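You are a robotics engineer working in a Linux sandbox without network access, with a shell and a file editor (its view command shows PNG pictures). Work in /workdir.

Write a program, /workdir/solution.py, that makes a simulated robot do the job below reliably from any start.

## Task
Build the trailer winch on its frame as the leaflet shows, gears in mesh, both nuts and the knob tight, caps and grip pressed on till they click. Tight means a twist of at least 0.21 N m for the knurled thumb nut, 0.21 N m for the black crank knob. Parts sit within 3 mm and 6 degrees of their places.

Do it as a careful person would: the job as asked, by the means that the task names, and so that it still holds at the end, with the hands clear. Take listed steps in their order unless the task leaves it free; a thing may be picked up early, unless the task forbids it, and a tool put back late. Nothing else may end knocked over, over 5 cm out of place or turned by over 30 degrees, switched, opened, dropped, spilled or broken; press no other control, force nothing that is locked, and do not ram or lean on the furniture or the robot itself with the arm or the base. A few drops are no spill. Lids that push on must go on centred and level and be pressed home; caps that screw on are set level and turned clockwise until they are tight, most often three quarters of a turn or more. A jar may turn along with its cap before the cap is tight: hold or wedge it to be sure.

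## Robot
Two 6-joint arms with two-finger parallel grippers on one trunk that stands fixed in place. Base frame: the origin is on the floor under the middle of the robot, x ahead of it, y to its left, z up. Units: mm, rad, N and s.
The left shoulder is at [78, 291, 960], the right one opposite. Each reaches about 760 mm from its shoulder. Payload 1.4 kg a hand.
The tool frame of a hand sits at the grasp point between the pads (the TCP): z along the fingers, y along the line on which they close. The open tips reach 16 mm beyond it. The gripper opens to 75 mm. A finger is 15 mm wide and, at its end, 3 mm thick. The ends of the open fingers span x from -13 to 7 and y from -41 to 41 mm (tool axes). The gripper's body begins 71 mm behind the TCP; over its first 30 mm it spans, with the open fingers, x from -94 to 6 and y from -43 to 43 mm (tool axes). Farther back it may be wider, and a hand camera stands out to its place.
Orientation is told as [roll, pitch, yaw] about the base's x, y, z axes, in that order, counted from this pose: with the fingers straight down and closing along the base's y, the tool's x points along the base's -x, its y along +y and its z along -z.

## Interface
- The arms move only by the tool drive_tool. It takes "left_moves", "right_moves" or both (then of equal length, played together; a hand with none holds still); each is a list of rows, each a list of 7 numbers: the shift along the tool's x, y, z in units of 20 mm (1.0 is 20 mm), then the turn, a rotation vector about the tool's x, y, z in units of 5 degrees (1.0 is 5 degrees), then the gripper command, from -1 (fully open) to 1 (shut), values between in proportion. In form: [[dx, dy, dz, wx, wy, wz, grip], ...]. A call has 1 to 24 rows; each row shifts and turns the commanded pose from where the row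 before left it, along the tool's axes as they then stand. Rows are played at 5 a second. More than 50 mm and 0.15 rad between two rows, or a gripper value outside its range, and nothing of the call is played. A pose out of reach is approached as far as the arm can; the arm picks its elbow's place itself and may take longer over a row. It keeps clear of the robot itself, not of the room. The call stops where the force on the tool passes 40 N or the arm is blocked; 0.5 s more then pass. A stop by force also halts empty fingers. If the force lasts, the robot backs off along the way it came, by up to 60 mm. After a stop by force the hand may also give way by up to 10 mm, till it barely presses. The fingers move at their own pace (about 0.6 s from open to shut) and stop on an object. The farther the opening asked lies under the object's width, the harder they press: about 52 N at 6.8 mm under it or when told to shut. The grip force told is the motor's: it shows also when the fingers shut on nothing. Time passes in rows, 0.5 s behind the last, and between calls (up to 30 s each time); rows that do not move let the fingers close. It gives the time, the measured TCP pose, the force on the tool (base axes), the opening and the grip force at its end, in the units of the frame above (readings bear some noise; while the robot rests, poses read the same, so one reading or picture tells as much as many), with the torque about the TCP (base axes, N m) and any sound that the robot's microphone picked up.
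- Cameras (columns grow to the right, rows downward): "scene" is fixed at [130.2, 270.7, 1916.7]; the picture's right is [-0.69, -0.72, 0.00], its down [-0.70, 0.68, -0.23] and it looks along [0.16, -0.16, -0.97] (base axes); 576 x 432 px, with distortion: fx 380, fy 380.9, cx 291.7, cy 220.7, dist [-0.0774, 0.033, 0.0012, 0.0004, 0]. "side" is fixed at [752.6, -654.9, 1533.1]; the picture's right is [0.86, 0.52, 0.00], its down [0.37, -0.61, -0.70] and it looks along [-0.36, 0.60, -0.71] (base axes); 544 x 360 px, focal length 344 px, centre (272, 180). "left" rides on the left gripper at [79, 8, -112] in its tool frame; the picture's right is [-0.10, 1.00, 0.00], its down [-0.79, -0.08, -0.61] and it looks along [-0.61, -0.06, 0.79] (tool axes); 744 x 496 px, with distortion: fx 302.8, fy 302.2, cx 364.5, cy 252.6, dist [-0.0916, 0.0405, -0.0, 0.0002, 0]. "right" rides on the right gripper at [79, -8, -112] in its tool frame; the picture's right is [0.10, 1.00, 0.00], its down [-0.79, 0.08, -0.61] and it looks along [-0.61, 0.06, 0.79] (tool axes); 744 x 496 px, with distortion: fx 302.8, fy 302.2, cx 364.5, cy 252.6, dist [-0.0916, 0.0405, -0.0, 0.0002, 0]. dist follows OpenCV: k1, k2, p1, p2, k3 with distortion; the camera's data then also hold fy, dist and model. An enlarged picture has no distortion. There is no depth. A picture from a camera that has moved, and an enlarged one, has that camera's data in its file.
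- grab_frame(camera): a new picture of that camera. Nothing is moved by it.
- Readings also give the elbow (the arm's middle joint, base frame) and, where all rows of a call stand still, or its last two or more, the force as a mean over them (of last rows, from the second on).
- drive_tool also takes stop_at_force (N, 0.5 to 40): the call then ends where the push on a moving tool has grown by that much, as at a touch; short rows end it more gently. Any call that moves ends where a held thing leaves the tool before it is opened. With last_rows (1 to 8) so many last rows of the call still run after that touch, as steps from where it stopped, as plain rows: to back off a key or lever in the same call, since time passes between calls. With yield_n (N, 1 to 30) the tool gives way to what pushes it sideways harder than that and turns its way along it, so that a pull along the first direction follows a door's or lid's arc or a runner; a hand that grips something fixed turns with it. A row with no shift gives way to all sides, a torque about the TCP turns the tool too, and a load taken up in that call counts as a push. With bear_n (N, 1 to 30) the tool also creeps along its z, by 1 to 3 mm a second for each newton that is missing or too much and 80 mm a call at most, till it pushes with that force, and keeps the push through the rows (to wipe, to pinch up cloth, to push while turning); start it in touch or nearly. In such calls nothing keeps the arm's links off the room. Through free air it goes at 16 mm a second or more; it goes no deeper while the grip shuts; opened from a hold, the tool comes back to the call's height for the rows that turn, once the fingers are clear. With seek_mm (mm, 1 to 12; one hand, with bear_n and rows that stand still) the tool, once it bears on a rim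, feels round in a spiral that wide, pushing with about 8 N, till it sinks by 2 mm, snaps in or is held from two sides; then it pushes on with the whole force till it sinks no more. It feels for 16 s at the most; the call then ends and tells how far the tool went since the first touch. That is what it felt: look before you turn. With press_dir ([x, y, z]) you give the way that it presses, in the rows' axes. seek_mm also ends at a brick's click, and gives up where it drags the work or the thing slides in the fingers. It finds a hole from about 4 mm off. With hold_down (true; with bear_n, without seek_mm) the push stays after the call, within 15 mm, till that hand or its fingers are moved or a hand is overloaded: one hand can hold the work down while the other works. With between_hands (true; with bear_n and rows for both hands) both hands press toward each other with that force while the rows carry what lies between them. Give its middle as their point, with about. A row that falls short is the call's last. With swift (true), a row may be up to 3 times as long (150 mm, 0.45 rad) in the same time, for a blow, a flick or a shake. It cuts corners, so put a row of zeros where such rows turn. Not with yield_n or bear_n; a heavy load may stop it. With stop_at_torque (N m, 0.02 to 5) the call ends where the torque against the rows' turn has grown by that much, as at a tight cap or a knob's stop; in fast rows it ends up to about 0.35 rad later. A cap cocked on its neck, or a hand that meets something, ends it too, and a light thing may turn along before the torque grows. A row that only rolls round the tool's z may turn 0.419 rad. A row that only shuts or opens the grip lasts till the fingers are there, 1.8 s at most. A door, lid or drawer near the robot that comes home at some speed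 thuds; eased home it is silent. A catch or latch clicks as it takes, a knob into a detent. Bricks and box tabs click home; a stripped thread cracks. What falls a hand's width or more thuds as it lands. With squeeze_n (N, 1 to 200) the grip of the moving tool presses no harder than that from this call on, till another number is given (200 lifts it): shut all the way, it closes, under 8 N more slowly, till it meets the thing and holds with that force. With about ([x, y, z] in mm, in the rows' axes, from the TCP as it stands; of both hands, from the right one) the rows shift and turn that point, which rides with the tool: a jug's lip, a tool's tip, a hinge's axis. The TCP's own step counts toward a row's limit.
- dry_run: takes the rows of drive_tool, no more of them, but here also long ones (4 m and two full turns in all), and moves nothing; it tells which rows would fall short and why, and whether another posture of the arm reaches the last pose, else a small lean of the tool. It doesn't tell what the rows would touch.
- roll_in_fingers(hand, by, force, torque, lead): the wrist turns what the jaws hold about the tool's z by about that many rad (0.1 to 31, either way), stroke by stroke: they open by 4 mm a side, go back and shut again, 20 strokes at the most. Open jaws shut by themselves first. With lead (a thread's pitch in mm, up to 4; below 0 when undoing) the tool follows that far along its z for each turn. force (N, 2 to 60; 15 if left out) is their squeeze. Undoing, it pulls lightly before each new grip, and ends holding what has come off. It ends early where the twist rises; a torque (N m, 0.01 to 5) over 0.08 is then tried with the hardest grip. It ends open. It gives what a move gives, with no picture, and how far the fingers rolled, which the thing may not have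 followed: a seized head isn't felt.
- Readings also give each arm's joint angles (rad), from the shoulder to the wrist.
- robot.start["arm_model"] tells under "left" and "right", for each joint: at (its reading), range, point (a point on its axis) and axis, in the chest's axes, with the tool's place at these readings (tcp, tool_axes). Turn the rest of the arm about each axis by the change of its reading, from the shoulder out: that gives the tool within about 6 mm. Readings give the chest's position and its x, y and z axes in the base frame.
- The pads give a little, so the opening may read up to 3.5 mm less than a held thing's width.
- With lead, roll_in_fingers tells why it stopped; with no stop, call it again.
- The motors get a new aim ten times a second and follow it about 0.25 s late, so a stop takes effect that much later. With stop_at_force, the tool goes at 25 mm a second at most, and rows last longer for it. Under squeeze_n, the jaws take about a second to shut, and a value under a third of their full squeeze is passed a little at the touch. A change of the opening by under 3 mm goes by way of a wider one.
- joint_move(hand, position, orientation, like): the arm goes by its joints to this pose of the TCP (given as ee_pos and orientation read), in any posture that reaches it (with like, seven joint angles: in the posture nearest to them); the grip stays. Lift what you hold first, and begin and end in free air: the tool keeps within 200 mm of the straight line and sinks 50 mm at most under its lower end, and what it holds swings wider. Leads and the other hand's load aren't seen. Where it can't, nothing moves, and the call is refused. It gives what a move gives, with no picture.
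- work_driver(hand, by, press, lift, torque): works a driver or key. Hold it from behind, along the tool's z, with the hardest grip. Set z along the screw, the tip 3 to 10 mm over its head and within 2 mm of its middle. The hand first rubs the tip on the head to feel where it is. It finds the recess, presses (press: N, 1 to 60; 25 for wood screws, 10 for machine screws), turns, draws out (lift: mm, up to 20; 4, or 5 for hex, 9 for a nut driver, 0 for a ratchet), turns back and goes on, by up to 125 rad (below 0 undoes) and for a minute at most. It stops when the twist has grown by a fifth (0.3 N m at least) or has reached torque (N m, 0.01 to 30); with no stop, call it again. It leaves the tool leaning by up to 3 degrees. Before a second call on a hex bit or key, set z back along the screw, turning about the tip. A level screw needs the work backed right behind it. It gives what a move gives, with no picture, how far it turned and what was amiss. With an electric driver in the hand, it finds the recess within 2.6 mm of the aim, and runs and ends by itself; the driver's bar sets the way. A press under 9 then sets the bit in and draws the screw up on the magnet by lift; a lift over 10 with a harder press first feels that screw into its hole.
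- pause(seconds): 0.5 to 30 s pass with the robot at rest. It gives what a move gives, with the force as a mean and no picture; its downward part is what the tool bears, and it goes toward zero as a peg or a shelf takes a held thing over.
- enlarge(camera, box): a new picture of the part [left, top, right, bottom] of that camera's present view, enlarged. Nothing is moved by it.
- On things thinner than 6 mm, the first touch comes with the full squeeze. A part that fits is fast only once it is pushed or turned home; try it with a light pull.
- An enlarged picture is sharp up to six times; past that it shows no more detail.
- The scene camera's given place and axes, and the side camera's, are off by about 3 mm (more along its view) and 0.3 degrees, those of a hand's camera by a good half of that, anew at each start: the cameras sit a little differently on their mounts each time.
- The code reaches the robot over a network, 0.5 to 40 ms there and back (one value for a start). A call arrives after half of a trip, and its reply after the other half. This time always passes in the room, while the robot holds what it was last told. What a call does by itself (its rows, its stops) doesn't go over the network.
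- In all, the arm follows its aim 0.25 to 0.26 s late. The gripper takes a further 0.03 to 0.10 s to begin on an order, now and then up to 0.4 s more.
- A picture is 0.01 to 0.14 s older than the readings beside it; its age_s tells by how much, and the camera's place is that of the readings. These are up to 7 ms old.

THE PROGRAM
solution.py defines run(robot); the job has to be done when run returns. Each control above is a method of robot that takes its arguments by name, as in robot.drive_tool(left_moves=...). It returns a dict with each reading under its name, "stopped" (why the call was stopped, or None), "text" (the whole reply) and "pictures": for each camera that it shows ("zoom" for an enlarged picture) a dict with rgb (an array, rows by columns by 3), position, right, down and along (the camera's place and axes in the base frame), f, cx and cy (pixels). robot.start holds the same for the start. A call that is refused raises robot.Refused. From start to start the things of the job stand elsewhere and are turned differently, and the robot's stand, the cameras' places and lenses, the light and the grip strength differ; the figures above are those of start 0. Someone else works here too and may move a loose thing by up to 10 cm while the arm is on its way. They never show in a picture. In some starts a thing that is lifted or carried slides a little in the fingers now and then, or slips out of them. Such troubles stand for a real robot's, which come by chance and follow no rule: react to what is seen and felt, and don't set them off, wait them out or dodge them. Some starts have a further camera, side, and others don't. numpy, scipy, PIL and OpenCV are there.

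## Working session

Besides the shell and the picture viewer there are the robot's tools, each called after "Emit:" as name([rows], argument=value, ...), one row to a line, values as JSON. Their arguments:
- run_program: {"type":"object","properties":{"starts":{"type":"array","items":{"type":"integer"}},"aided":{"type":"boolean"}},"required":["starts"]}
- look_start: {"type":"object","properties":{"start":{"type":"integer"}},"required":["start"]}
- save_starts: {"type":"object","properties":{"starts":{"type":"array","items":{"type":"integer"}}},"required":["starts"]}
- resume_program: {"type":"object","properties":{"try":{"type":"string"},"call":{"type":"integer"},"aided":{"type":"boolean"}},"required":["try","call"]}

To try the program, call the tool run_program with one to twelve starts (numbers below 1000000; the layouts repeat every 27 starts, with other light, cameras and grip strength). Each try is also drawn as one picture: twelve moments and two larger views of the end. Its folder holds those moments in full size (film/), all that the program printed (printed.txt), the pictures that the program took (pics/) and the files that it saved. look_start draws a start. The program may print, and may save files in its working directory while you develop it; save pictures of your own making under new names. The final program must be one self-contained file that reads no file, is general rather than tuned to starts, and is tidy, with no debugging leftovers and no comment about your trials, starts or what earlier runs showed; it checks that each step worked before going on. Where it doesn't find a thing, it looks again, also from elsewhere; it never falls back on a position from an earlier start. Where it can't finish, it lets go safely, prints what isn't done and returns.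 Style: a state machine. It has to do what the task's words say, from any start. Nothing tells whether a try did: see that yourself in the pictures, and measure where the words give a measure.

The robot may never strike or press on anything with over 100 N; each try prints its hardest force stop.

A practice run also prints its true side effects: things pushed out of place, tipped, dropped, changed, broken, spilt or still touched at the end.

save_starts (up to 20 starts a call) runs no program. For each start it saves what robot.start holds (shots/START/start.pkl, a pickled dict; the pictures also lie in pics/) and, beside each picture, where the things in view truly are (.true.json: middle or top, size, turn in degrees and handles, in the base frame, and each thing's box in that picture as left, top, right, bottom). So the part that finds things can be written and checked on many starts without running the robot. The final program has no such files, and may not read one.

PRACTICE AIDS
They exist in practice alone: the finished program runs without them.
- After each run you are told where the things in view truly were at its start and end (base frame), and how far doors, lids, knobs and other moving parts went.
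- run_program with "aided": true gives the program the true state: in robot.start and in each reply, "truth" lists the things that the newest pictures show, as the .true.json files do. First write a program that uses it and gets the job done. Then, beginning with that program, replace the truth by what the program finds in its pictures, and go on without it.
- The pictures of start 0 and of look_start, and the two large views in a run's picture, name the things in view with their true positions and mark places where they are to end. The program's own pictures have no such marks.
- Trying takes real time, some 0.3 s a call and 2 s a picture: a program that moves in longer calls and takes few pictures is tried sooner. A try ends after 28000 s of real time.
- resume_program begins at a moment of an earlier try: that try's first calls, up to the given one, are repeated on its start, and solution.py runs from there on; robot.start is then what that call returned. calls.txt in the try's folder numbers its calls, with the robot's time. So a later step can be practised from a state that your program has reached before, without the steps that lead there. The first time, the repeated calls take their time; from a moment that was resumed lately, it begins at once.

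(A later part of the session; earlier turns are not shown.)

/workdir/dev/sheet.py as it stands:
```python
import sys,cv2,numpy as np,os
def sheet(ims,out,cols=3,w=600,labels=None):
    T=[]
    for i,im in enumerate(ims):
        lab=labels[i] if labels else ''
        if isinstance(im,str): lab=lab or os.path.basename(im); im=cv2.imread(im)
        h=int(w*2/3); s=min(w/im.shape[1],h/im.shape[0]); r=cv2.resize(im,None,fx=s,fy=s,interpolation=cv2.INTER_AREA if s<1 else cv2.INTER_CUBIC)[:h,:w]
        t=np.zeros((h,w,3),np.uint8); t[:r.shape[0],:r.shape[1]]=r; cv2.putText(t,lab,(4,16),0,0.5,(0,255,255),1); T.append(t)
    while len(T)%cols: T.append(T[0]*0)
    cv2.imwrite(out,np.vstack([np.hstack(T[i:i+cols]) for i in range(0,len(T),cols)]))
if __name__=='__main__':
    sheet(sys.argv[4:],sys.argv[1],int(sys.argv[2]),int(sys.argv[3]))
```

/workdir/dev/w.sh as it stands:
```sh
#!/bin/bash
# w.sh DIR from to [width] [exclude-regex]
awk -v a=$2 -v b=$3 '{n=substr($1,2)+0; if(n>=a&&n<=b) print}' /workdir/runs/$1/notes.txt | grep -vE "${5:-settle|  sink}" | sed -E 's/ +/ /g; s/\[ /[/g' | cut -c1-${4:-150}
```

```bash
cd /workdir; X="settle|sink|find|route|TRUTH (frame)|make way|plan |fit \['frame"; dev/w.sh 023_start9 1040 1100 135 "$X" | grep -v "wide$"; ls runs/023_start9/ov | awk '$0>"1040" && $0<"1150"' | tr '\n' ' '
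```

```text
[1041 1699] vantage left moves 0.89
[1045 1705] fit ['crank'] 452 sup 0.50 odd 3.7 [-0.62 -0.94 -0.26 -0.19 -0.05 -0.05] 
[1045 1705] fit ['grip'] 223 sup 0.52 odd 0.2 [-0.01 -0.01 -0.14 0.17 0.07 0. ] 
[1045 1705] TRUTH crank err [3.02 0.49 -0.1 ] yaw 0.3 [466.0, 69.0, 882.0] [856.0, 908.0] lean 1.1
[1045 1705] off [-0.97 3.37 16.35 -0.17 1.21 -0.03] sd [0.48 0.28 0.44]
[1048 1707] fit ['crank'] 154 sup 0.49 odd 10.0 [-1.44 1.75 2.24 -0.03 -0.32 -0.13] 
[1048 1707] fit ['grip'] 193 sup 0.65 odd 29.2 [-0.32 -2.12 -1.63 0.23 0.48 0.98] 
[1048 1707] TRUTH crank err [2.71 0.14 0.46] yaw 0.2 [466.0, 69.0, 882.0] [856.0, 908.0] lean 0.9
[1049 1707] fit ['crank'] 446 sup 0.52 odd 27.3 [-1.51 -0.46 1. -0.5 0.17 0.19] 
[1049 1707] fit ['grip'] 240 sup 0.54 odd 2.2 [-0.02 0.05 -0.64 0.37 0.11 -0.04] 
[1049 1707] TRUTH crank err [2.85 -0.13 0.28] yaw 0.2 [466.0, 69.0, 882.0] [856.0, 908.0] lean 1.0
[1049 1707] off [0.1 1.97 1.4 0. 0.35 0.45] sd [0.22 0.22 0.2 ]
[1053 1718] drop 0.0
[1053 1718] lined up [0.14 0.28 43.56 0.37 -0.42 -0.03] [-1.2 -0.5 -1.2] 26.1
[1055 1720] sunk [-0.75 0.41 37.05 0.14 0.27 -0.07] [0.3 -1.1 0.4] 26.1
[1056 1722] nudged [-6.23 2.63 26.77 0.15 1.7 0.2 ] [2.8 2.8 0.8] 26.1
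[1058 1723] fit ['crank'] 124 sup -0.01 odd 0.8 [-0.22 0.05 -0.18 0. 0.11 -0.04] 
[1058 1723] fit ['grip'] 208 sup 0.63 odd 10.3 [0.56 -0.77 -0.95 0.22 0.45 0.53] 
[1058 1723] TRUTH crank err [4.79 -0.15 0.37] yaw 3.2 [464.0, 69.0, 882.0] [856.0, 908.0] lean 1.0
[1059 1723] fit ['crank'] 327 sup 0.05 odd 7.6 [0.29 -0.6 -0.09 0.31 0.21 -0.24] 
[1059 1723] fit ['grip'] 236 sup 0.55 odd 2.5 [-0.04 0.04 -0.69 0.32 0.15 -0.03] 
[1059 1723] TRUTH crank err [4.78 -0.16 0.39] yaw 3.2 [464.0, 69.0, 882.0] [856.0, 908.0] lean 1.0
[1059 1723] off [-5.72 2.13 -13.97 0.19 1.54 0.23] sd [0.24 0.29 0.25]
[1062 1726] fit ['crank'] 450 sup 0.47 odd 110.0 [0.62 -1.61 0.29 -0.82 -1.36 1.84] 
[1062 1726] fit ['grip'] 227 sup 0.51 odd 1.1 [-0.03 0.07 -0.33 0.28 0.1 -0.04] 
[1062 1726] TRUTH crank err [4.62 -0.3 0.18] yaw 1.7 [464.0, 69.0, 882.0] [856.0, 908.0] lean 1.1
[1062 1726] off [0.66 -1.41 10.76 -0.27 0.18 0.85] sd [0.27 0.21 0.27]
[1065 1728] fit ['crank'] 167 sup 0.01 odd 2.8 [0.28 0.34 -0.35 0.37 -0.05 -0.05] 
[1065 1728] fit ['grip'] 189 sup 0.64 odd 3.2 [0.04 -0.52 0.62 0.1 0.24 0.31] 
[1065 1728] TRUTH crank err [4.61 -0.34 0.19] yaw 1.7 [464.0, 69.0, 882.0] [856.0, 908.0] lean 1.1
[1066 1728] fit ['crank'] 444 sup 0.12 odd 34.4 [0.79 -1.19 -0.01 0.09 0.02 0.25] 
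[1066 1728] fit ['grip'] 232 sup 0.51 odd 0.9 [-0.04 0.05 -0.33 0.23 0.1 0. ] 
[1066 1728] TRUTH crank err [4.61 -0.34 0.19] yaw 1.7 [464.0, 69.0, 882.0] [856.0, 908.0] lean 1.1
[1066 1728] off [0.15 1.08 6.59 -0.05 -0.36 0.2 ] sd [0.26 0.27 0.25]
[1072 1746] drop 0.0
[1072 1746] lined up [1.15 0.05 44.56 0.11 -0.58 0.01] [3.1 2.6 0.3] 26.1
[1075 1748] sunk [0.26 -0.1 39.98 -0.02 -0. -0.1 ] [-1.6 -1.9 1.8] 26.1
[1076 1750] nudged [-0.12 0.48 40.11 -0.13 -0.11 0.07] [2.2 0.7 4.1] 26.1
[1078 1751] fit ['crank'] 152 sup 0.01 odd 0.6 [-0.16 0.07 -0.07 -0.03 0.31 0.26] 
[1078 1751] fit ['grip'] 195 sup 0.66 odd 1.9 [0. -0.05 -0.54 0.06 0.34 0.41] 
[1078 1751] TRUTH crank err [4.6 -0.34 0.2 ] yaw 1.7 [464.0, 69.0, 882.0] [855.0, 908.0] lean 1.1
[1079 1751] fit ['crank'] 442 sup 0.49 odd 96.0 [1.38 -1.81 0.6 -0.53 -0.9 0.98] 
[1079 1751] fit ['grip'] 239 sup 0.55 odd 0.7 [-0.06 0.03 -0.31 0.15 0.06 -0.03] 
[1079 1751] TRUTH crank err [4.33 -0.35 -0.11] yaw 1.5 [464.0, 69.0, 882.0] [855.0, 908.0] lean 1.2
[1079 1751] off [1.22 -1.17 1.19 -0.26 -0.24 0.36] sd [0.23 0.19 0.23]
[1080 1753] lowered [2.94 -0.05 41.26 -0.09 -1.45 -0.04] [2.6 0.3 4.5] 26.1
[1082 1756] wiggled [5.46 -1.44 41.53 -0.25 -1.72 -0.13] [-0.9 -0.8 0.8] 26.1
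[1085 1763] wiggled [6.21 -1.38 41.23 0. -2.1 -0.28] [-3.1 -2.2 0.9] 26.1
[1088 1770] wiggled [8.73 -1.31 41.15 0. -2.45 -0.18] [-1.9 -1.2 1.3] 26.1
[1091 1772] fit ['crank'] 456 sup 0.07 odd 3.8 [-0.33 0.77 0.05 0.07 0.01 -0.09] 
[1091 1772] fit ['grip'] 227 sup 0.52 odd 1.6 [-0.06 -0.02 -0.4 0.34 0.04 -0.03] 
[1091 1772] TRUTH crank err [-1.68 -0.36 -0.1 ] yaw -3.5 [470.0, 69.0, 882.0] [856.0, 908.0] lean 1.2
[1091 1772] off [-1.5 -1.07 13.23 0.02 0.2 0.01] sd [0.44 0.42 0.42]
[1094 1774] fit ['crank'] 168 sup -0.00 odd 1.6 [0.36 -0.07 -0.23 0.04 -0.21 -0.18] 
[1094 1774] fit ['grip'] 186 sup 0.64 odd 3.8 [0.82 -0.34 0.29 0. 0.13 0.09] 
[1094 1774] TRUTH crank err [-1.75 -0.38 -0.08] yaw -3.5 [470.0, 69.0, 882.0] [856.0, 908.0] lean 1.2
[1095 1774] fit ['crank'] 446 sup 0.06 odd 8.8 [-0.75 0.53 -0.11 -0.24 -0.05 0.07] 
[1095 1774] fit ['grip'] 234 sup 0.52 odd 1.3 [-0.04 -0.02 -0.38 0.31 0.07 -0.02] 
[1095 1774] TRUTH crank err [-1.75 -0.38 -0.08] yaw -3.5 [470.0, 69.0, 882.0] [856.0, 908.0] lean 1.2
[1095 1774] off [-1.13 -0.49 6.45 -0.26 0.13 0.16] sd [0.31 0.39 0.31]
[1097 1780] drop 0.0
[1097 1780] lined up [0.16 0.37 45.7 0.18 -0.51 -0.03] [1.4 1.7 -0.8] 26.1
[1100 1783] sunk [0.5 0.13 40.67 -0.16 -0.15 -0.01] [-1.7 -1. 1.6] 26.1
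1045_grip.jpg 1048_grip.jpg 1049_grip.jpg 1058_grip.jpg 1059_grip.jpg 1062_grip.jpg 1065_grip.jpg 1066_grip.jpg 1078_grip.jpg 1079_grip.jpg 1091_grip.jpg 1094_grip.jpg 1095_grip.jpg 1103_grip.jpg 1104_grip.jpg 1125_grip.jpg 1128_grip.jpg 1129_grip.jpg 1134_grip.jpg 1135_grip.jpg 1146_grip.jpg 1147_grip.jpg 
```

```bash
cd /workdir; X="find|route|TRUTH (frame)|make way|fit \['frame"; dev/w.sh 023_start1 466 540 135 "$X" | grep -v "wide$" | grep -v "fit \[" | head -64
```

```text
[466 722] vantage right stays 0.75
[470 725] TRUTH plate err [3.68 -3.2 2.14] yaw -0.3 [489.0, -6.0, 893.0] [880.0, 905.0] lean 5.3
[470 725] off [17.91 21.56 44.34 4.18 -3.15 -0.19] sd [0.45 0.37 0.48]
[474 730] TRUTH plate err [2.22 -0.23 -1.04] yaw -0.1 [483.0, -1.0, 881.0] [870.0, 891.0] lean 4.4
[475 730] TRUTH plate err [1.71 -0.2 -0.83] yaw 0.0 [483.0, -1.0, 881.0] [870.0, 891.0] lean 4.4
[475 730] off [9.9 13.56 29.37 3.3 -2.87 0.09] sd [0.33 0.23 0.26]
[475 730] settle [3.2 7. -107.9 36.7 -5.2 0. ] miss 9.6 dz 24.4 [-9. -6. 3. 7. 5. -13.]
[476 733] settle [1.8 -0.6 -88.3 21.6 -14.2 1.8] miss 10.2 dz 23.1 [-8. -6. -3. 13. -1. -12.]
[477 736] settle [1.9 -6.7 -75.5 5.6 -10.6 -1.8] miss 11.6 dz 23.0 [-7. -9. -9. 14. -5. -12.]
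[478 739] settle [2.3 -4.1 -81.2 8.6 -8.4 0.7] miss 12.0 dz 23.2 [-5. -10. -14. 17. -8. -11.]
[479 741] settle [-1.7 -16. -56.7 -6. -3. 0.7] miss 11.3 dz 22.7 [-6. -15. -20. 14. -9. -10.]
[480 744] settle [-1.5 -18.3 -50.7 -11.3 -0. -3. ] miss 11.3 dz 22.3 [-6. -20. -25. 9. -9. -11.]
[481 747] settle [0.2 -11.3 -60.2 -3.3 -6. 1.2] miss 11.3 dz 21.3 [-6. -24. -25. 7. -11. -10.]
[482 750] settle [1. -4.9 -68. 9.9 1.1 -3.6] miss 9.4 dz 20.1 [-5. -25. -25. 10. -10. -11.]
[483 752] settle [-0.8 -3.7 -68.2 11.6 0.8 2. ] miss 9.2 dz 19.5 [-5. -25. -25. 15. -9. -10.]
[484 755] drop 0.0
[484 755] lined up [7.97 12.58 38.87 3.59 -2.4 0.09] [0.1 0.6 7.1] 47.7
[485 756] sink 29.7 left 29.0
[486 757] sink 29.7 left 28.6
[487 758] sink 29.7 left 28.6
[487 758] sunk [10.23 17.69 37.76 4.1 -2.11 0.12] [-2. 1.9 12.1] 47.7
[488 760] nudged [3.16 4.96 38. 0.5 -0.24 0.13] [2.3 -1.7 4.9] 47.7
[490 761] TRUTH plate err [1.56 -1.1 0.37] yaw -0.5 [475.0, 8.0, 875.0] [846.0, 904.0] lean 12.5
[491 761] TRUTH plate err [1.35 -1.63 0.72] yaw -0.6 [475.0, 8.0, 875.0] [846.0, 904.0] lean 12.6
[491 761] off [2.66 5.06 24.96 -0.76 -12.56 0.49] sd [0.36 0.22 0.24]
[494 764] TRUTH plate err [2.28 -4.2 -1.02] yaw 0.4 [483.0, 6.0, 877.0] [845.0, 908.0] lean 13.7
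[494 764] off [7.18 14.29 25.23 7.45 -11.49 -0.54] sd [0.44 0.33 0.49]
[497 768] TRUTH plate err [1.07 -1.86 0.11] yaw -0.0 [461.0, 18.0, 851.0] [845.0, 857.0] lean 6.5
[498 768] TRUTH plate err [0.95 -1.77 0.32] yaw -0.3 [461.0, 18.0, 851.0] [845.0, 857.0] lean 6.6
[498 768] off [-7.61 -9.03 0.53 6.57 -0.6 -0.21] sd [0.26 0.22 0.3 ]
[498 768] settle [-18.7 -81.2 179.8 -175.3 70.7 -18.8] miss 12.2 dz -4.5 [-4. -25. -25. 14. -7. -9.]
[499 772] settle [-1.2 67.2 -79.4 -64.6 32.8 -2. ] miss 3.0 dz -14.4 [-5. -18. -25. 7. -0. -9.]
[500 776] settle [0.7 74.4 -93.1 -57.4 17.6 3.6] miss 3.2 dz -15.4 [-4. -11. -25. 1. 6. -8.]
[501 779] settle [2.4 48.8 -52.6 -80.1 12.2 5. ] miss 2.7 dz -13.2 [-3. -4. -25. -5. 10. -5.]
[502 782] settle [-0.3 41.2 -70.1 -51.8 9.1 23. ] miss 2.1 dz -5.2 [-3. 2. -25. -11. 13. 1.]
[503 783] REPLY left hand out of reach, approached as far as the arm can: row 3 (row 3: joint 4 at its end (1 is at the shoulder); shor
[503 783] MISHAP Stopped('out of reach')
[503 783] CHECKPOINT recover plate
[505 785] REPLY left hand out of reach, approached as far as the arm can: row 3 (row 3: joint 4 at its end (1 is at the shoulder); shor
[507 791] CHECKPOINT fit plate
[511 794] vantage right moves 0.41
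[515 802] TRUTH plate err [1.49 0.82 1.26] yaw 0.5 [427.0, 36.0, 887.0] [883.0, 891.0] lean 1.4
[515 802] off [-28.11 -42.82 37.46 -1.33 -0.4 0.6 ] sd [0.34 0.31 0.44]
[518 806] TRUTH plate err [2.01 -0.48 0.14] yaw -0.3 [448.0, 13.0, 850.0] [847.0, 853.0] lean 1.2
[519 806] TRUTH plate err [2.17 0.19 0.2 ] yaw -0.2 [448.0, 13.0, 850.0] [847.0, 853.0] lean 1.2
[519 806] off [-4.56 -21. -0.62 1.24 -0.16 -0.11] sd [0.28 0.23 0.26]
[519 806] settle [-19.7 33.7 -43.5 5.6 11.6 -18.6] miss 21.6 dz -5.6 [-3. 2. -25. -11. 13. 1.]
[520 809] settle [-0.4 1. 20.1 9.1 -14. -1.1] miss 31.1 dz -5.0 [-3. 2. -18. -7. 7. 1.]
[521 812] settle [0.2 3.1 11.5 5.8 -17.4 2.8] miss 28.7 dz -4.4 [-3. 3. -12. -4. 1. 2.]
[522 815] settle [-1. 0.6 15.6 0.9 -7.8 -0.1] miss 28.1 dz -4.0 [-3. 3. -6. -4. -2. 2.]
[523 817] settle [0.5 5.8 6.5 4.9 -10.6 0.3] miss 27.6 dz -4.4 [-3. 6. -3. -1. -6. 2.]
[524 820] settle [-1.7 10.5 -9.2 15.2 -7.1 -1.7] miss 27.5 dz -2.6 [-3. 9. -6. 5. -9. 1.]
[525 823] settle [-0.9 0.3 -7.3 12.8 -8.5 0.4] miss 27.2 dz 1.4 [-3. 9. -9. 9. -12. 1.]
[526 826] settle [0.6 1.6 -3.9 13.5 -3.9 0.8] miss 27.8 dz 0.4 [-3. 9. -10. 14. -13. 1.]
[527 828] settle [-0.5 8.4 3.8 -2.4 -5.4 -0.3] miss 25.2 dz -5.0 [-3. 12. -8. 13. -14. 1.]
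[528 831] drop 0.0
[528 831] lined up [-15. -22.3 17.05 -0.18 -0.02 -0.05] [-3.5 2.3 -4.7] 47.9
[529 832] sink 7.9 left 4.7
[530 833] sink 7.9 left 4.5
[531 834] sink 7.9 left 4.3
[531 834] sunk [-14.5 -21.58 13.53 -0.4 0.21 -0.1 ] [2.2 -3.5 1.5] 47.8
[532 836] nudged [-14.14 -21.74 13.4 -0. -0.12 -0.12] [1.4 -1.8 2.3] 47.8
[534 837] TRUTH plate err [2.46 0.69 -0.26] yaw -0.5 [446.0, 23.0, 850.0] [847.0, 853.0] lean 1.2
[535 837] TRUTH plate err [1.74 0.04 -0.01] yaw -0.4 [446.0, 23.0, 850.0] [847.0, 853.0] lean 1.1
```

```bash
cd /workdir; X="find|route|TRUTH (frame)|make way|fit \[|settle"; dev/w.sh 023_start18 578 583 135 "$X"; echo; dev/w.sh 023_start18 960 1002 135 "$X"; echo; dev/w.sh 023_start4 186 199 175 "$X"; echo;  dev/w.sh 023_start4 318 338 135 "find|route|make way|fit \["
```

```text
[579 884] CHECKPOINT inspect bush
[581 885] TRUTH bush err [-2.04 2.37 -0.54] yaw 0.0 [520.0, 77.0, 841.0] [834.0, 847.0] lean 0.4
[582 885] TRUTH bush err [-2.05 2.41 -0.43] yaw 0.0 [520.0, 77.0, 841.0] [834.0, 847.0] lean 0.3
[582 885] CHECK bush[np.True_, np.True_] [0.16 -0.26 0.21 -0.01 -0.01 -0.35] [0.2 0.6 0.7] 36.6
[582 885] CHECKPOINT tick_off bush
[582 885] CHECKPOINT choose nut
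[582 885] CHECKPOINT fetch nut
[582 885] plan nut take inf put 0.3 direct inf
[582 885] -> left tilt -20 cost inf True heading -1 -90 [638.66 -38.75 740. ] [518.68 216.95 838.28]
[582 885] MISHAP Lost('the nut is out of reach')
[582 885] CHECKPOINT recover nut

[960 1285] CHECKPOINT inspect crank
[962 1286] TRUTH crank err [-1.82 4.51 -0.36] yaw 0.2 [519.0, 16.0, 876.0] [841.0, 910.0] lean 7.6
[963 1286] TRUTH crank err [-1.58 3.75 -0.72] yaw 0.3 [519.0, 16.0, 876.0] [841.0, 910.0] lean 8.0
[963 1286] CHECK crank[np.True_, np.True_] [0.83 0.43 -0.1 0.71 7.57 -1.05] [-2. 0. -0.4] 31.5
[963 1286] CHECKPOINT tick_off crank
[963 1286] CHECKPOINT choose knob
[963 1286] CHECKPOINT fetch knob
[963 1286] plan knob take 6.1 put 0.4 direct inf
[963 1286] -> right tilt 52 cost 13.4 False heading 4 45 [762.67 -230.94 740. ] [380. 80. 740.]
[968 1306] TRUTH knob err [-1.74 0.43 -0.09] yaw -0.3 [765.0, -232.0, 748.0] [740.0, 756.0] lean 0.0
[971 1309] TRUTH knob err [-1.77 0.6 -0.08] yaw -0.3 [765.0, -232.0, 748.0] [740.0, 756.0] lean 0.0
[980 1333] sink -3.6 left -4.6
[980 1333] take err [6.94 0.67 -1.44]
[981 1336] width 0.2 of 33 [7.12 1.23 -2.43]
[981 1336] MISHAP Lost('the fingers missed the knob')
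[981 1336] CHECKPOINT recover knob
[984 1340] CHECKPOINT survey knob
[1002 1354] missing []
[1002 1354] CHECKPOINT choose knob
[1002 1354] CHECKPOINT fetch knob
[1002 1354] plan knob take inf put 0.4 direct inf
[1002 1354] -> left tilt -20 cost inf True heading 45 150 [778.56 -229.46 740. ] [517.97 79.42 868.33]
[1002 1354] MISHAP Lost('the knob is out of reach')
[1002 1354] CHECKPOINT recover knob

[186 277] TRUTH washer err [3.17 7.52 0.42] yaw 0.0 [470.0, 190.0, 831.0] [830.0, 833.0] lean 0.1
[186 277] CHECK washer[np.True_, np.True_] [-0.13 -0.21 0.47 -0.01 0.06 0.1 ] [0.2 0.2 -0.2] 39.8
[186 277] CHECKPOINT tick_off washer
[186 277] CHECKPOINT choose shaft
[188 277] vantage right moves 0.93
[191 282] TRUTH shaft err [3.66 7.51 0.01] yaw 12.0 [606.0, -44.0, 809.0] [744.0, 874.0] lean 0.0
[191 282] CHECKPOINT fetch shaft
[191 282] plan shaft take 0.0 put 0.0 direct 0.4
[191 282] -> right tilt 30 cost 0.4 True heading 53 18 [609.66 -36.48 744.01] [473.26 134.81 748.82]
[195 290] TRUTH shaft err [3.66 7.51 0.01] yaw 12.0 [606.0, -44.0, 809.0] [744.0, 874.0] lean 0.0
[196 290] TRUTH shaft err [15.92 15.42 4.65] yaw -0.1 [606.0, -44.0, 809.0] [744.0, 874.0] lean 0.2
[197 292] REPLY stopped in row 2 (right hand): the force on the tool passed its limit at 40 N (the readings are from after the stop); the commanded pose is now the measured on
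[197 292] MISHAP Stopped('stopped in row 2 (right hand): the force on the tool passed its limit at 40 N (the readings are from after the stop); the commanded pose is now the m
[197 292] CHECKPOINT recover shaft

[318 473] TRUTH pawl err [8.09 5.46 -0.06] yaw 0.0 [713.0, -199.0, 745.0] [740.0, 750.0] lean 0.0
[320 475] REPLY stopped (right hand): the force on the tool passed its limit at 40 N (the readings are from after the stop); the comman
[323 477] TRUTH pawl err [7.09 4.46 -0.06] yaw -2.0 [714.0, -198.0, 745.0] [740.0, 750.0] lean 0.0
[324 477] TRUTH pawl err [14.04 10.2 1.1 ] yaw 0.9 [714.0, -198.0, 745.0] [740.0, 750.0] lean 0.0
[324 477] settle [-9.7 -56. 37.5 -81.6 22.7 30. ] miss 10.6 dz 31.1 [1. 6. -3. -2. -0. 3.]
[325 481] settle [-3. -139.8 125.4 -112.7 38.3 -17.9] miss 17.0 dz 55.8 [-0. -0. 3. -8. 6. -3.]
[326 484] settle [-3.9 -118.8 120.6 -110.8 31.8 -15.5] miss 15.2 dz 43.8 [-2. -6. 9. -13. 12. -9.]
[327 486] settle [-0.6 -123.9 128.1 -111.2 28.2 -5.2] miss 16.5 dz 44.1 [-2. -12. 15. -19. 17. -11.]
[328 489] settle [-0.7 -115.6 110.2 -98.1 18.2 -5.9] miss 15.5 dz 43.3 [-2. -17. 20. -24. 22. -13.]
[329 492] settle [-0.6 -101.7 91.3 -85.3 15.7 -5.4] miss 14.8 dz 39.9 [-2. -23. 25. -25. 25. -14.]
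[330 496] settle [1.1 -89.5 80.9 -80.1 14.2 -4.2] miss 14.2 dz 35.4 [-2. -25. 25. -25. 25. -15.]
[331 498] settle [-1.3 -104.7 95.9 -87.8 14.2 -2.5] miss 15.0 dz 40.3 [-2. -25. 25. -25. 25. -15.]
[332 501] settle [-1.6 -106.4 95.4 -89.8 17.4 -1.9] miss 14.9 dz 41.9 [-3. -25. 25. -25. 25. -15.]
[334 505] sink 39.4 left 20.7
[335 506] sink 39.4 left 18.2
[336 507] sink 39.4 left 20.2
[336 507] take err [-15.47 2.24 -13.07]
[337 510] width 0.0 of 44 [-40.24 -4.77 -26.97]
[337 510] MISHAP Lost('the fingers missed the pawl')
[337 510] CHECKPOINT recover pawl
```

```bash
cd /workdir; grep REPLY runs/023_start*/notes.txt | grep -v "heard: snap\|torque against\|would fall\|not be reached\|twist" | sed 's/runs.023_start//; s/.notes.txt//' | cut -c1-210 | awk '{k=$0; gsub(/[0-9]+/,"",k); c[k]++; if(c[k]<=3) print}' | head -40; cat src/i_routes.py
```

```text
0:[638 1057]   REPLY stopped in row 10 (left hand): the torque grew by the amount asked; the commanded pose is now the measured one
0:[795 1384]   REPLY stopped in row 10 (left hand): the torque grew by the amount asked; the commanded pose is now the measured one
0:[1038 1847]   REPLY stopped in row 13 (left hand): the torque grew by the amount asked; the commanded pose is now the measured one
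1:[503 783]   REPLY left hand out of reach, approached as far as the arm can: row 3 (row 3: joint 4 at its end (1 is at the shoulder); short by 11.0 mm and 0.035 rad)
1:[505 785]   REPLY left hand out of reach, approached as far as the arm can: row 3 (row 3: joint 4 at its end (1 is at the shoulder); short by 4.0 mm and 0.017 rad)
1:[536 839]   REPLY stopped in row 7 (left hand): the force on the tool passed its limit at 40 N (the readings are from after the stop); the commanded pose is now the measured one
1:[952 1721]   REPLY stopped in row 14 (right hand): the torque grew by the amount asked; the commanded pose is now the measured one
1:[1478 2635]   REPLY stopped in row 3 (left hand): the arm was blocked; the commanded pose is now the measured one
1:[1511 2684]   REPLY heard: thud
14:[89 144]   REPLY stopped in row 11 (left hand): the held thing left the tool; the commanded pose is now the measured one
14:[809 1350]   REPLY stopped in row 1 (left hand): the held thing left the tool; the commanded pose is now the measured one
19:[341 517]   REPLY stopped in row 13 (right hand): the held thing left the tool; the commanded pose is now the measured one
19:[370 567]   REPLY stopped in row 7 (right hand): the force on the tool passed its limit at 40 N (the readings are from after the stop); the commanded pose is now the measured one
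25:[278 439]   REPLY stopped in row 7 (left hand): the held thing left the tool; the commanded pose is now the measured one
25:[1014 1756]   REPLY stopped in row 19 (right hand): the held thing left the tool; the commanded pose is now the measured one
3:[1039 1666]   REPLY stopped in row 12 (right hand): the torque grew by the amount asked; the commanded pose is now the measured one
4:[197 292]   REPLY stopped in row 2 (right hand): the force on the tool passed its limit at 40 N (the readings are from after the stop); the commanded pose is now the measured one
4:[320 475]   REPLY stopped (right hand): the force on the tool passed its limit at 40 N (the readings are from after the stop); the commanded pose is now the measured one
9:[1143 1847]   REPLY heard: thud
from h_scene import *


# ------------------------------------------------------ clearance and routes

def skin(shape, stride):
    """Points all over a shape's solids."""
    def ticks(low, high):
        return np.linspace(low, high, int((high - low) / stride) + 2)

    points = []
    for box in shape.boxes:
        grid = np.array(list(itertools.product(*map(ticks, box[:3], box[3:]))))
        points.append(grid[np.any((grid == box[:3]) | (grid == box[3:]), 1)])
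    for x, y, radius, foot, top in shape.rods:
        rim = polar(radius, ticks(0, 2 * np.pi * radius) / radius, (x, y))
        points.append([(*p, z) for p in rim for z in ticks(foot, top)])
    return np.vstack(points)


def finger_skin():
    points = []
    for z in (16, 12, 8, 3, -3, -10, -17, -25, -33, -42, -52, -66):
        back, thick = (np.interp(-z, -FINGER[:, 0], FINGER[:, k]) for k in (1, 2))
        for x in np.linspace(back, 7, int((7 - back) / 7) + 3):
            points += [(x, y, z) for y in np.linspace(0, thick, 2 + int(thick / 8) * (x in (back, 7)))]
    return np.array(points)


FINGER_SKIN = finger_skin()
PALM_SKIN = skin(SHAPES["palm"], 11)
# The joint that each ball rides on (6 is the tool), its centre there, and its radius.
ARM_BALLS = np.array([
    *((1, 0, 0, z, 52) for z in range(60, 241, 60)),
    *((2, 0, 0, z, 52) for z in range(0, 251, 50)), (3, -66, 0, 80, 38), (5, 0, 0, 0, 42),
    (5, 0, 0, 50, 40), *((6, x, y, -72, 26) for x in (-78, -12) for y in (-46, 0, 46)),
    (6, 86, 0, -123, 30), (6, 40, 0, -115, 26), *((6, x, y, z, 22) for x, z in ((-22, -30), (0, 0))
                                                  for y in (-28, 28))])
ARMS_APART = 15.0
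PARKED = np.array([1.5, 0.05, 1.68, 1.4, 0, 0])


@functools.cache
def part_skin(kind):
    return skin(SHAPES[kind], 8)


def gripper_skin(width):
    finger = FINGER_SKIN + (0, width / 2, 0)
    return np.vstack([finger, finger * (1, -1, 1), PALM_SKIN])


def clearance(points, things, horizon=40.0):
    """The least distance between the points and the things, if it is under the horizon."""
    least = horizon
    for thing in things:
        local = apply(inv(thing.pose), points)
        low, high = thing.shape.bounds
        reach = max(least, 0)
        near = local[np.all((local > low - reach) & (local < high + reach), 1)]
        if len(near):
            least = min(least, thing.shape.distance(near).min())
    return least


def balls(frames):
    """Balls, as centre and radius, that hold the forearm, the wrist and the gripper."""
    joints = frames[ARM_BALLS[:, 0]]
    centres = np.einsum("nij,nj->ni", joints[:, :3, :3], ARM_BALLS[:, 1:4]) + joints[:, :3, 3]
    return np.c_[centres, ARM_BALLS[:, 4]]


def gap_between(a, b):
    return (cdist(a[:, :3], b[:, :3]) - a[:, 3:] - b[:, 3]).min()


def swept(arm, path):
    """The balls that the arm fills on its way: truly, and, far aside, as the robot reckons."""
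    aside = raised(arm.foot, 5000)
    return np.vstack([balls(frames) for q in path for frames in (arm.frames(q), aside @ chain(q))])


def partner_balls(arm):
    other = arm.partner
    out = swept(other, [other.q])
    if other.held:
        load = apply(other.held.pose, part_skin(other.held.kind))[::5]
        out = np.vstack([out, np.c_[load, np.zeros(len(load))]])
    return out


def column(arm, tool, height):
    """The joints along the way straight up from a pose."""
    count = int(height / 25) + 1
    path = [arm.solve_near(raised(tool, height * k / count), 0.6) for k in range(1, count + 1)]
    return [q for q in path if q is not None] if height else []


def sweep(a, b):
    """Joint angles from one posture to another, in rows that start and end gently."""
    frames = [chain(q)[-1] for q in np.linspace(a, b, 5)]
    steps = np.array([step_of(inv(p) @ q) for p, q in itertools.pairwise(frames)])
    count = int(4 * max(norm(steps[:, :3]).max() / 38, norm(steps[:, 3:]).max() / 0.13)) + 1
    shares = (np.arange(count + 1) + 0.5).clip(max=count) / count
    return list(a + (b - a) * shares[:, None])


def plan_route(scene, arm, goal):
    """A way up, across and down to these joint angles."""
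    cloud = gripper_skin(max(arm.width, arm.opening))[::3]
    if arm.held:
        cloud = np.vstack([cloud, apply(arm.held.local, part_skin(arm.held.kind))])
    things = scene.obstacles(arm.held)
    start, end = arm.pose, arm.frames(goal)[-1]

    def room(q):
        points = apply(arm.frames(q)[-1], cloud)
        return min(clearance(points, things), points[:, 2].min() - BENCH_Z)

    choices = []
    for level in (0, *range(810, 1100, 35)):
        up = [arm.q, *column(arm, start, max(level - start[2, 3], 0))]
        down = [goal, *column(arm, end, max(level - end[2, 3], 0))]
        across = sweep(up[-1], down[-1])
        checked = np.linspace(up[-1], down[-1], 2 * len(across))
        wanted = min(22.0, 4 + norm(start[:3, 3] - end[:3, 3]) / 4 + 100 * norm(goal - arm.q))
        choices.append((min(map(room, checked)), up[1:] + across + down[-2::-1]))
        if choices[-1][0] >= wanted:
            break
    note("  route", arm.hand, np.round([c[0] for c in choices]))
    return max(choices, key=lambda choice: choice[0])[1]


def parked(arm):
    return PARKED * (arm.side, 1, 1, 1, 1, 1)


def make_way(scene, arm, keep_off):
    """Draws the arm back toward its parking place until it is clear of these balls."""
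    if gap_between(swept(arm, [arm.q]), keep_off) > ARMS_APART:
        return
    other = partner_balls(arm)
    away = unit((arm.at - arm.partner.at) * (1, 1, 0))
    if gap_between(swept(arm, plan_route(scene, arm, parked(arm))), other) < 5:
        arm.slide(shifted(arm.pose, 50 * away + 30 * UP), 25)
    path = plan_route(scene, arm, parked(arm))
    clear = [gap_between(swept(arm, [q]), keep_off) > ARMS_APART + 20 for q in path[:-1]] + [True]
    note("  make way", arm.hand, clear.index(True) + 1, "of", len(path))
    arm.follow(path[:clear.index(True) + 1])


def travel(scene, arm, goal, then=()):
    """Takes the arm to these joint angles; the other one makes way for that and for what follows."""
    arm.anchor()
    path = plan_route(scene, arm, goal)
    make_way(scene, arm.partner, swept(arm, [*path, *then]))
    arm.follow(path)
```

```bash
cd /workdir; dev/w.sh 023_start1 458 470 150 "settle|TRUTH f"; dev/w.sh 023_start4 191 198 150 xxx;  dev/w.sh 023_start4 308 321 150 "settle"; python3 dev/sheet.py view/r23b.png 3 480 runs/023_start1/ov/0470* runs/023_start1/ov/0474* runs/023_start4/ov/0195* runs/023_start4/ov/0196*  runs/023_start4/ov/0318* runs/023_start4/ov/0324*
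```

```text
[459 709] sink 3.9 left 2.6
[460 710] sink 3.9 left -0.5
[460 710] take err [0.8 -1.34 0.41]
[461 712] width 47.7 of 48 [-0.14 -0.77 -0.49]
[464 715] fit ['plate'] 285 sup 0.55 odd 8.3 [0.22 1.57 0.45 0.25 -0.08 0.17] 
[464 715] fit ['plate'] 285 sup 0.55 odd 0.5 [0.24 1.62 0.53 0.26 -0.13 0.12] wide
[464 715] TRUTH plate err [1. -2.13 1.99] yaw -0.3 [452.0, 294.0, 777.0] [775.0, 779.0] lean 0.2
[464 715] CHECKPOINT fit plate
[464 715] route left [-1. 2. 7. 15. 25.]
[464 715] route right [16. 16. 16. 16. 16. 16. 16. 16. 16. -3.]
[464 715] route right [16. 16. 16. 16. 16. 16. 16. 16. 16. -3.]
[464 715] make way right 4 of 24
[466 722] vantage right stays 0.75
[470 725] fit ['frame'] 175 sup 0.45 odd 7.3 [1.07 1.08 -0.59 -0.45 0.38 -0.04] 
[470 725] fit ['plate'] 287 sup 0.47 odd 0.2 [0.01 0.08 0.1 0.04 -0.01 0.01] 
[470 725] fit ['plate'] 287 sup 0.47 odd 0.0 [0.02 0.14 0.23 0.06 -0.05 -0.03] wide
[470 725] TRUTH plate err [3.68 -3.2 2.14] yaw -0.3 [489.0, -6.0, 893.0] [880.0, 905.0] lean 5.3
[470 725] off [17.91 21.56 44.34 4.18 -3.15 -0.19] sd [0.45 0.37 0.48]
[191 282] fit ['shaft'] 660 sup 0.16 odd 38.9 [-3.33 2.25 -0.97 1.35 -12.91 6.59] 
[191 282] fit ['shaft'] 698 sup 0.24 odd 36.2 [-3.63 3.06 1.04 1.08 -10.28 5.23] 
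[191 282] fit ['shaft'] 701 sup 0.23 odd 53.6 [-3.16 3.47 1.05 0.14 -16.12 8.45] 
[191 282] fit ['shaft'] 691 sup 0.15 odd 38.0 [-3.42 2.31 -0.76 1.47 -12.35 6.26] 
[191 282] fit ['shaft'] 704 sup 0.22 odd 38.6 [-3.66 3.85 2.86 0.78 -6.66 3.85] 
[191 282] fit ['shaft'] 671 sup 0.17 odd 33.4 [-3.59 2.67 0.37 1.79 -9.05 4.7 ] 
[191 282] fit ['shaft'] 692 sup 0.20 odd 36.4 [-3.52 2.32 -0.59 1.69 -10.95 5.54] 
[191 282] fit ['shaft'] 708 sup 0.22 odd 38.4 [-3.63 3.87 2.86 0.79 -6.78 3.99] 
[191 282] fit ['shaft'] 701 sup 0.13 odd 23.6 [-3.67 2.5 -0.44 0.53 -5.15 3.14] 
[191 282] fit ['shaft'] 690 sup 0.19 odd 38.5 [-3.91 3.55 2.19 0.76 -7.14 3.56] 
[191 282] fit ['shaft'] 676 sup 0.22 odd 39.4 [-3.64 3.37 1.65 0.92 -10.26 5.28] 
[191 282] fit ['shaft'] 702 sup 0.23 odd 41.6 [-3.61 3.38 1.25 0.48 -11.38 5.87] 
[191 282] fit ['shaft'] 694 sup 0.18 odd 44.6 [-3.22 2.38 -1.2 0.41 -15.54 8.03] 
[191 282] fit ['shaft'] 701 sup 0.20 odd 38.8 [-3.66 3.89 3.06 0.82 -6.38 4.05] 
[191 282] fit ['shaft'] 699 sup 0.19 odd 44.6 [-3.51 3.4 1.14 0.23 -12.3 6.35] 
[191 282] fit ['shaft'] 698 sup 0.24 odd 36.2 [-3.63 3.06 1.04 1.08 -10.28 5.23] 
[191 282] TRUTH shaft err [3.66 7.51 0.01] yaw 12.0 [606.0, -44.0, 809.0] [744.0, 874.0] lean 0.0
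[191 282] CHECKPOINT fetch shaft
[191 282] plan shaft take 0.0 put 0.0 direct 0.4
[191 282] -> right tilt 30 cost 0.4 True heading 53 18 [609.66 -36.48 744.01] [473.26 134.81 748.82]
[191 282] route right [23.]
[195 290] fit ['shaft'] 574 sup 0.03 odd 7.7 [-1.75 1.88 -0.42 0.27 0.69 0.55] 
[195 290] fit ['shaft'] 574 sup 0.07 odd 5.8 [-3.24 -1.94 -4.69 0.18 5.01 -4.38] wide
[195 290] TRUTH shaft err [3.66 7.51 0.01] yaw 12.0 [606.0, -44.0, 809.0] [744.0, 874.0] lean 0.0
[196 290] fit ['shaft'] 567 sup 0.05 odd 15.3 [-3.11 -1.36 -0.99 -0.58 4.64 -3.57] 
[196 290] fit ['shaft'] 567 sup 0.26 odd 10.1 [-4.19 13.62 6.13 0.37 -8.76 8.36] wide
[196 290] fit ['shaft'] 427 sup 0.29 odd 0.2 [0.07 -0.01 0.64 0.23 0.03 -0.01] 
[196 290] TRUTH shaft err [15.92 15.42 4.65] yaw -0.1 [606.0, -44.0, 809.0] [744.0, 874.0] lean 0.2
[197 292] REPLY stopped in row 2 (right hand): the force on the tool passed its limit at 40 N (the readings are from after the stop); the commanded po
[197 292] MISHAP Stopped('stopped in row 2 (right hand): the force on the tool passed its limit at 40 N (the readings are from after the stop); the co
[197 292] CHECKPOINT recover shaft
[308 457] sink 12.0 left 1.2
[308 457] sunk [-0.39 -1.29 99.69 -0.39 0.6 -0.25] [-1.4 0.4 0.7] 33.7
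[309 458] lowered [0.41 0.54 90.49 0.15 -0.19 -0.02] [0.5 -0.6 0.1] 33.7
[310 462] lowered [0.03 -0.52 7.08 0.5 0.31 0.15] [-1.4 0.9 0.2] 33.7
[312 465] CHECKPOINT inspect ring
[314 466] fit ['ring'] 327 sup 0.38 odd 6.4 [0.04 -0.55 -1.99 1.91 0.83 0.08] 
[314 466] fit ['ring'] 327 sup 0.38 odd 3.6 [0.02 -0.53 -1.78 2.35 1.3 0.12] wide
[314 466] TRUTH ring err [3.32 7.69 -0.11] yaw 0.0 [470.0, 127.0, 780.0] [775.0, 785.0] lean 0.8
[315 466] fit ['ring'] 389 sup 0.26 odd 3.0 [-0.32 0.58 1.92 0.64 -0.64 0.24] 
[315 466] fit ['ring'] 389 sup 0.27 odd 1.3 [-0.25 0.39 2.38 0.26 0.44 0.61] wide
[315 466] TRUTH ring err [3.51 7.75 0.33] yaw -0.2 [470.0, 127.0, 780.0] [775.0, 785.0] lean 0.7
[315 466] CHECK ring[np.True_, np.True_] [-0.15 0.32 0.61 0.54 0.02 -0.07] [1.2 -0.6 -1.4] 43.5
[315 466] CHECKPOINT tick_off ring
[315 466] CHECKPOINT choose pawl
[315 466] CHECKPOINT fetch pawl
[315 466] plan pawl take 0.7 put 2.0 direct 3.2
[315 466] -> right tilt 49 cost 3.2 True heading 52 2 [726.01 -199.31 740. ] [453.2 95.33 776.24]
[315 466] route right [27.]
[318 473] fit ['pawl'] 247 sup 0.57 odd 26.6 [-7.1 -1.55 4.21 -0.46 -0. 0.09] 
[318 473] fit ['pawl'] 247 sup 0.57 odd 8.9 [-7.12 -1.55 4.4 -0.53 0.3 0.07] wide
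[318 473] TRUTH pawl err [8.09 5.46 -0.06] yaw 0.0 [713.0, -199.0, 745.0] [740.0, 750.0] lean 0.0
[320 475] REPLY stopped (right hand): the force on the tool passed its limit at 40 N (the readings are from after the stop); the commanded pose is now
```

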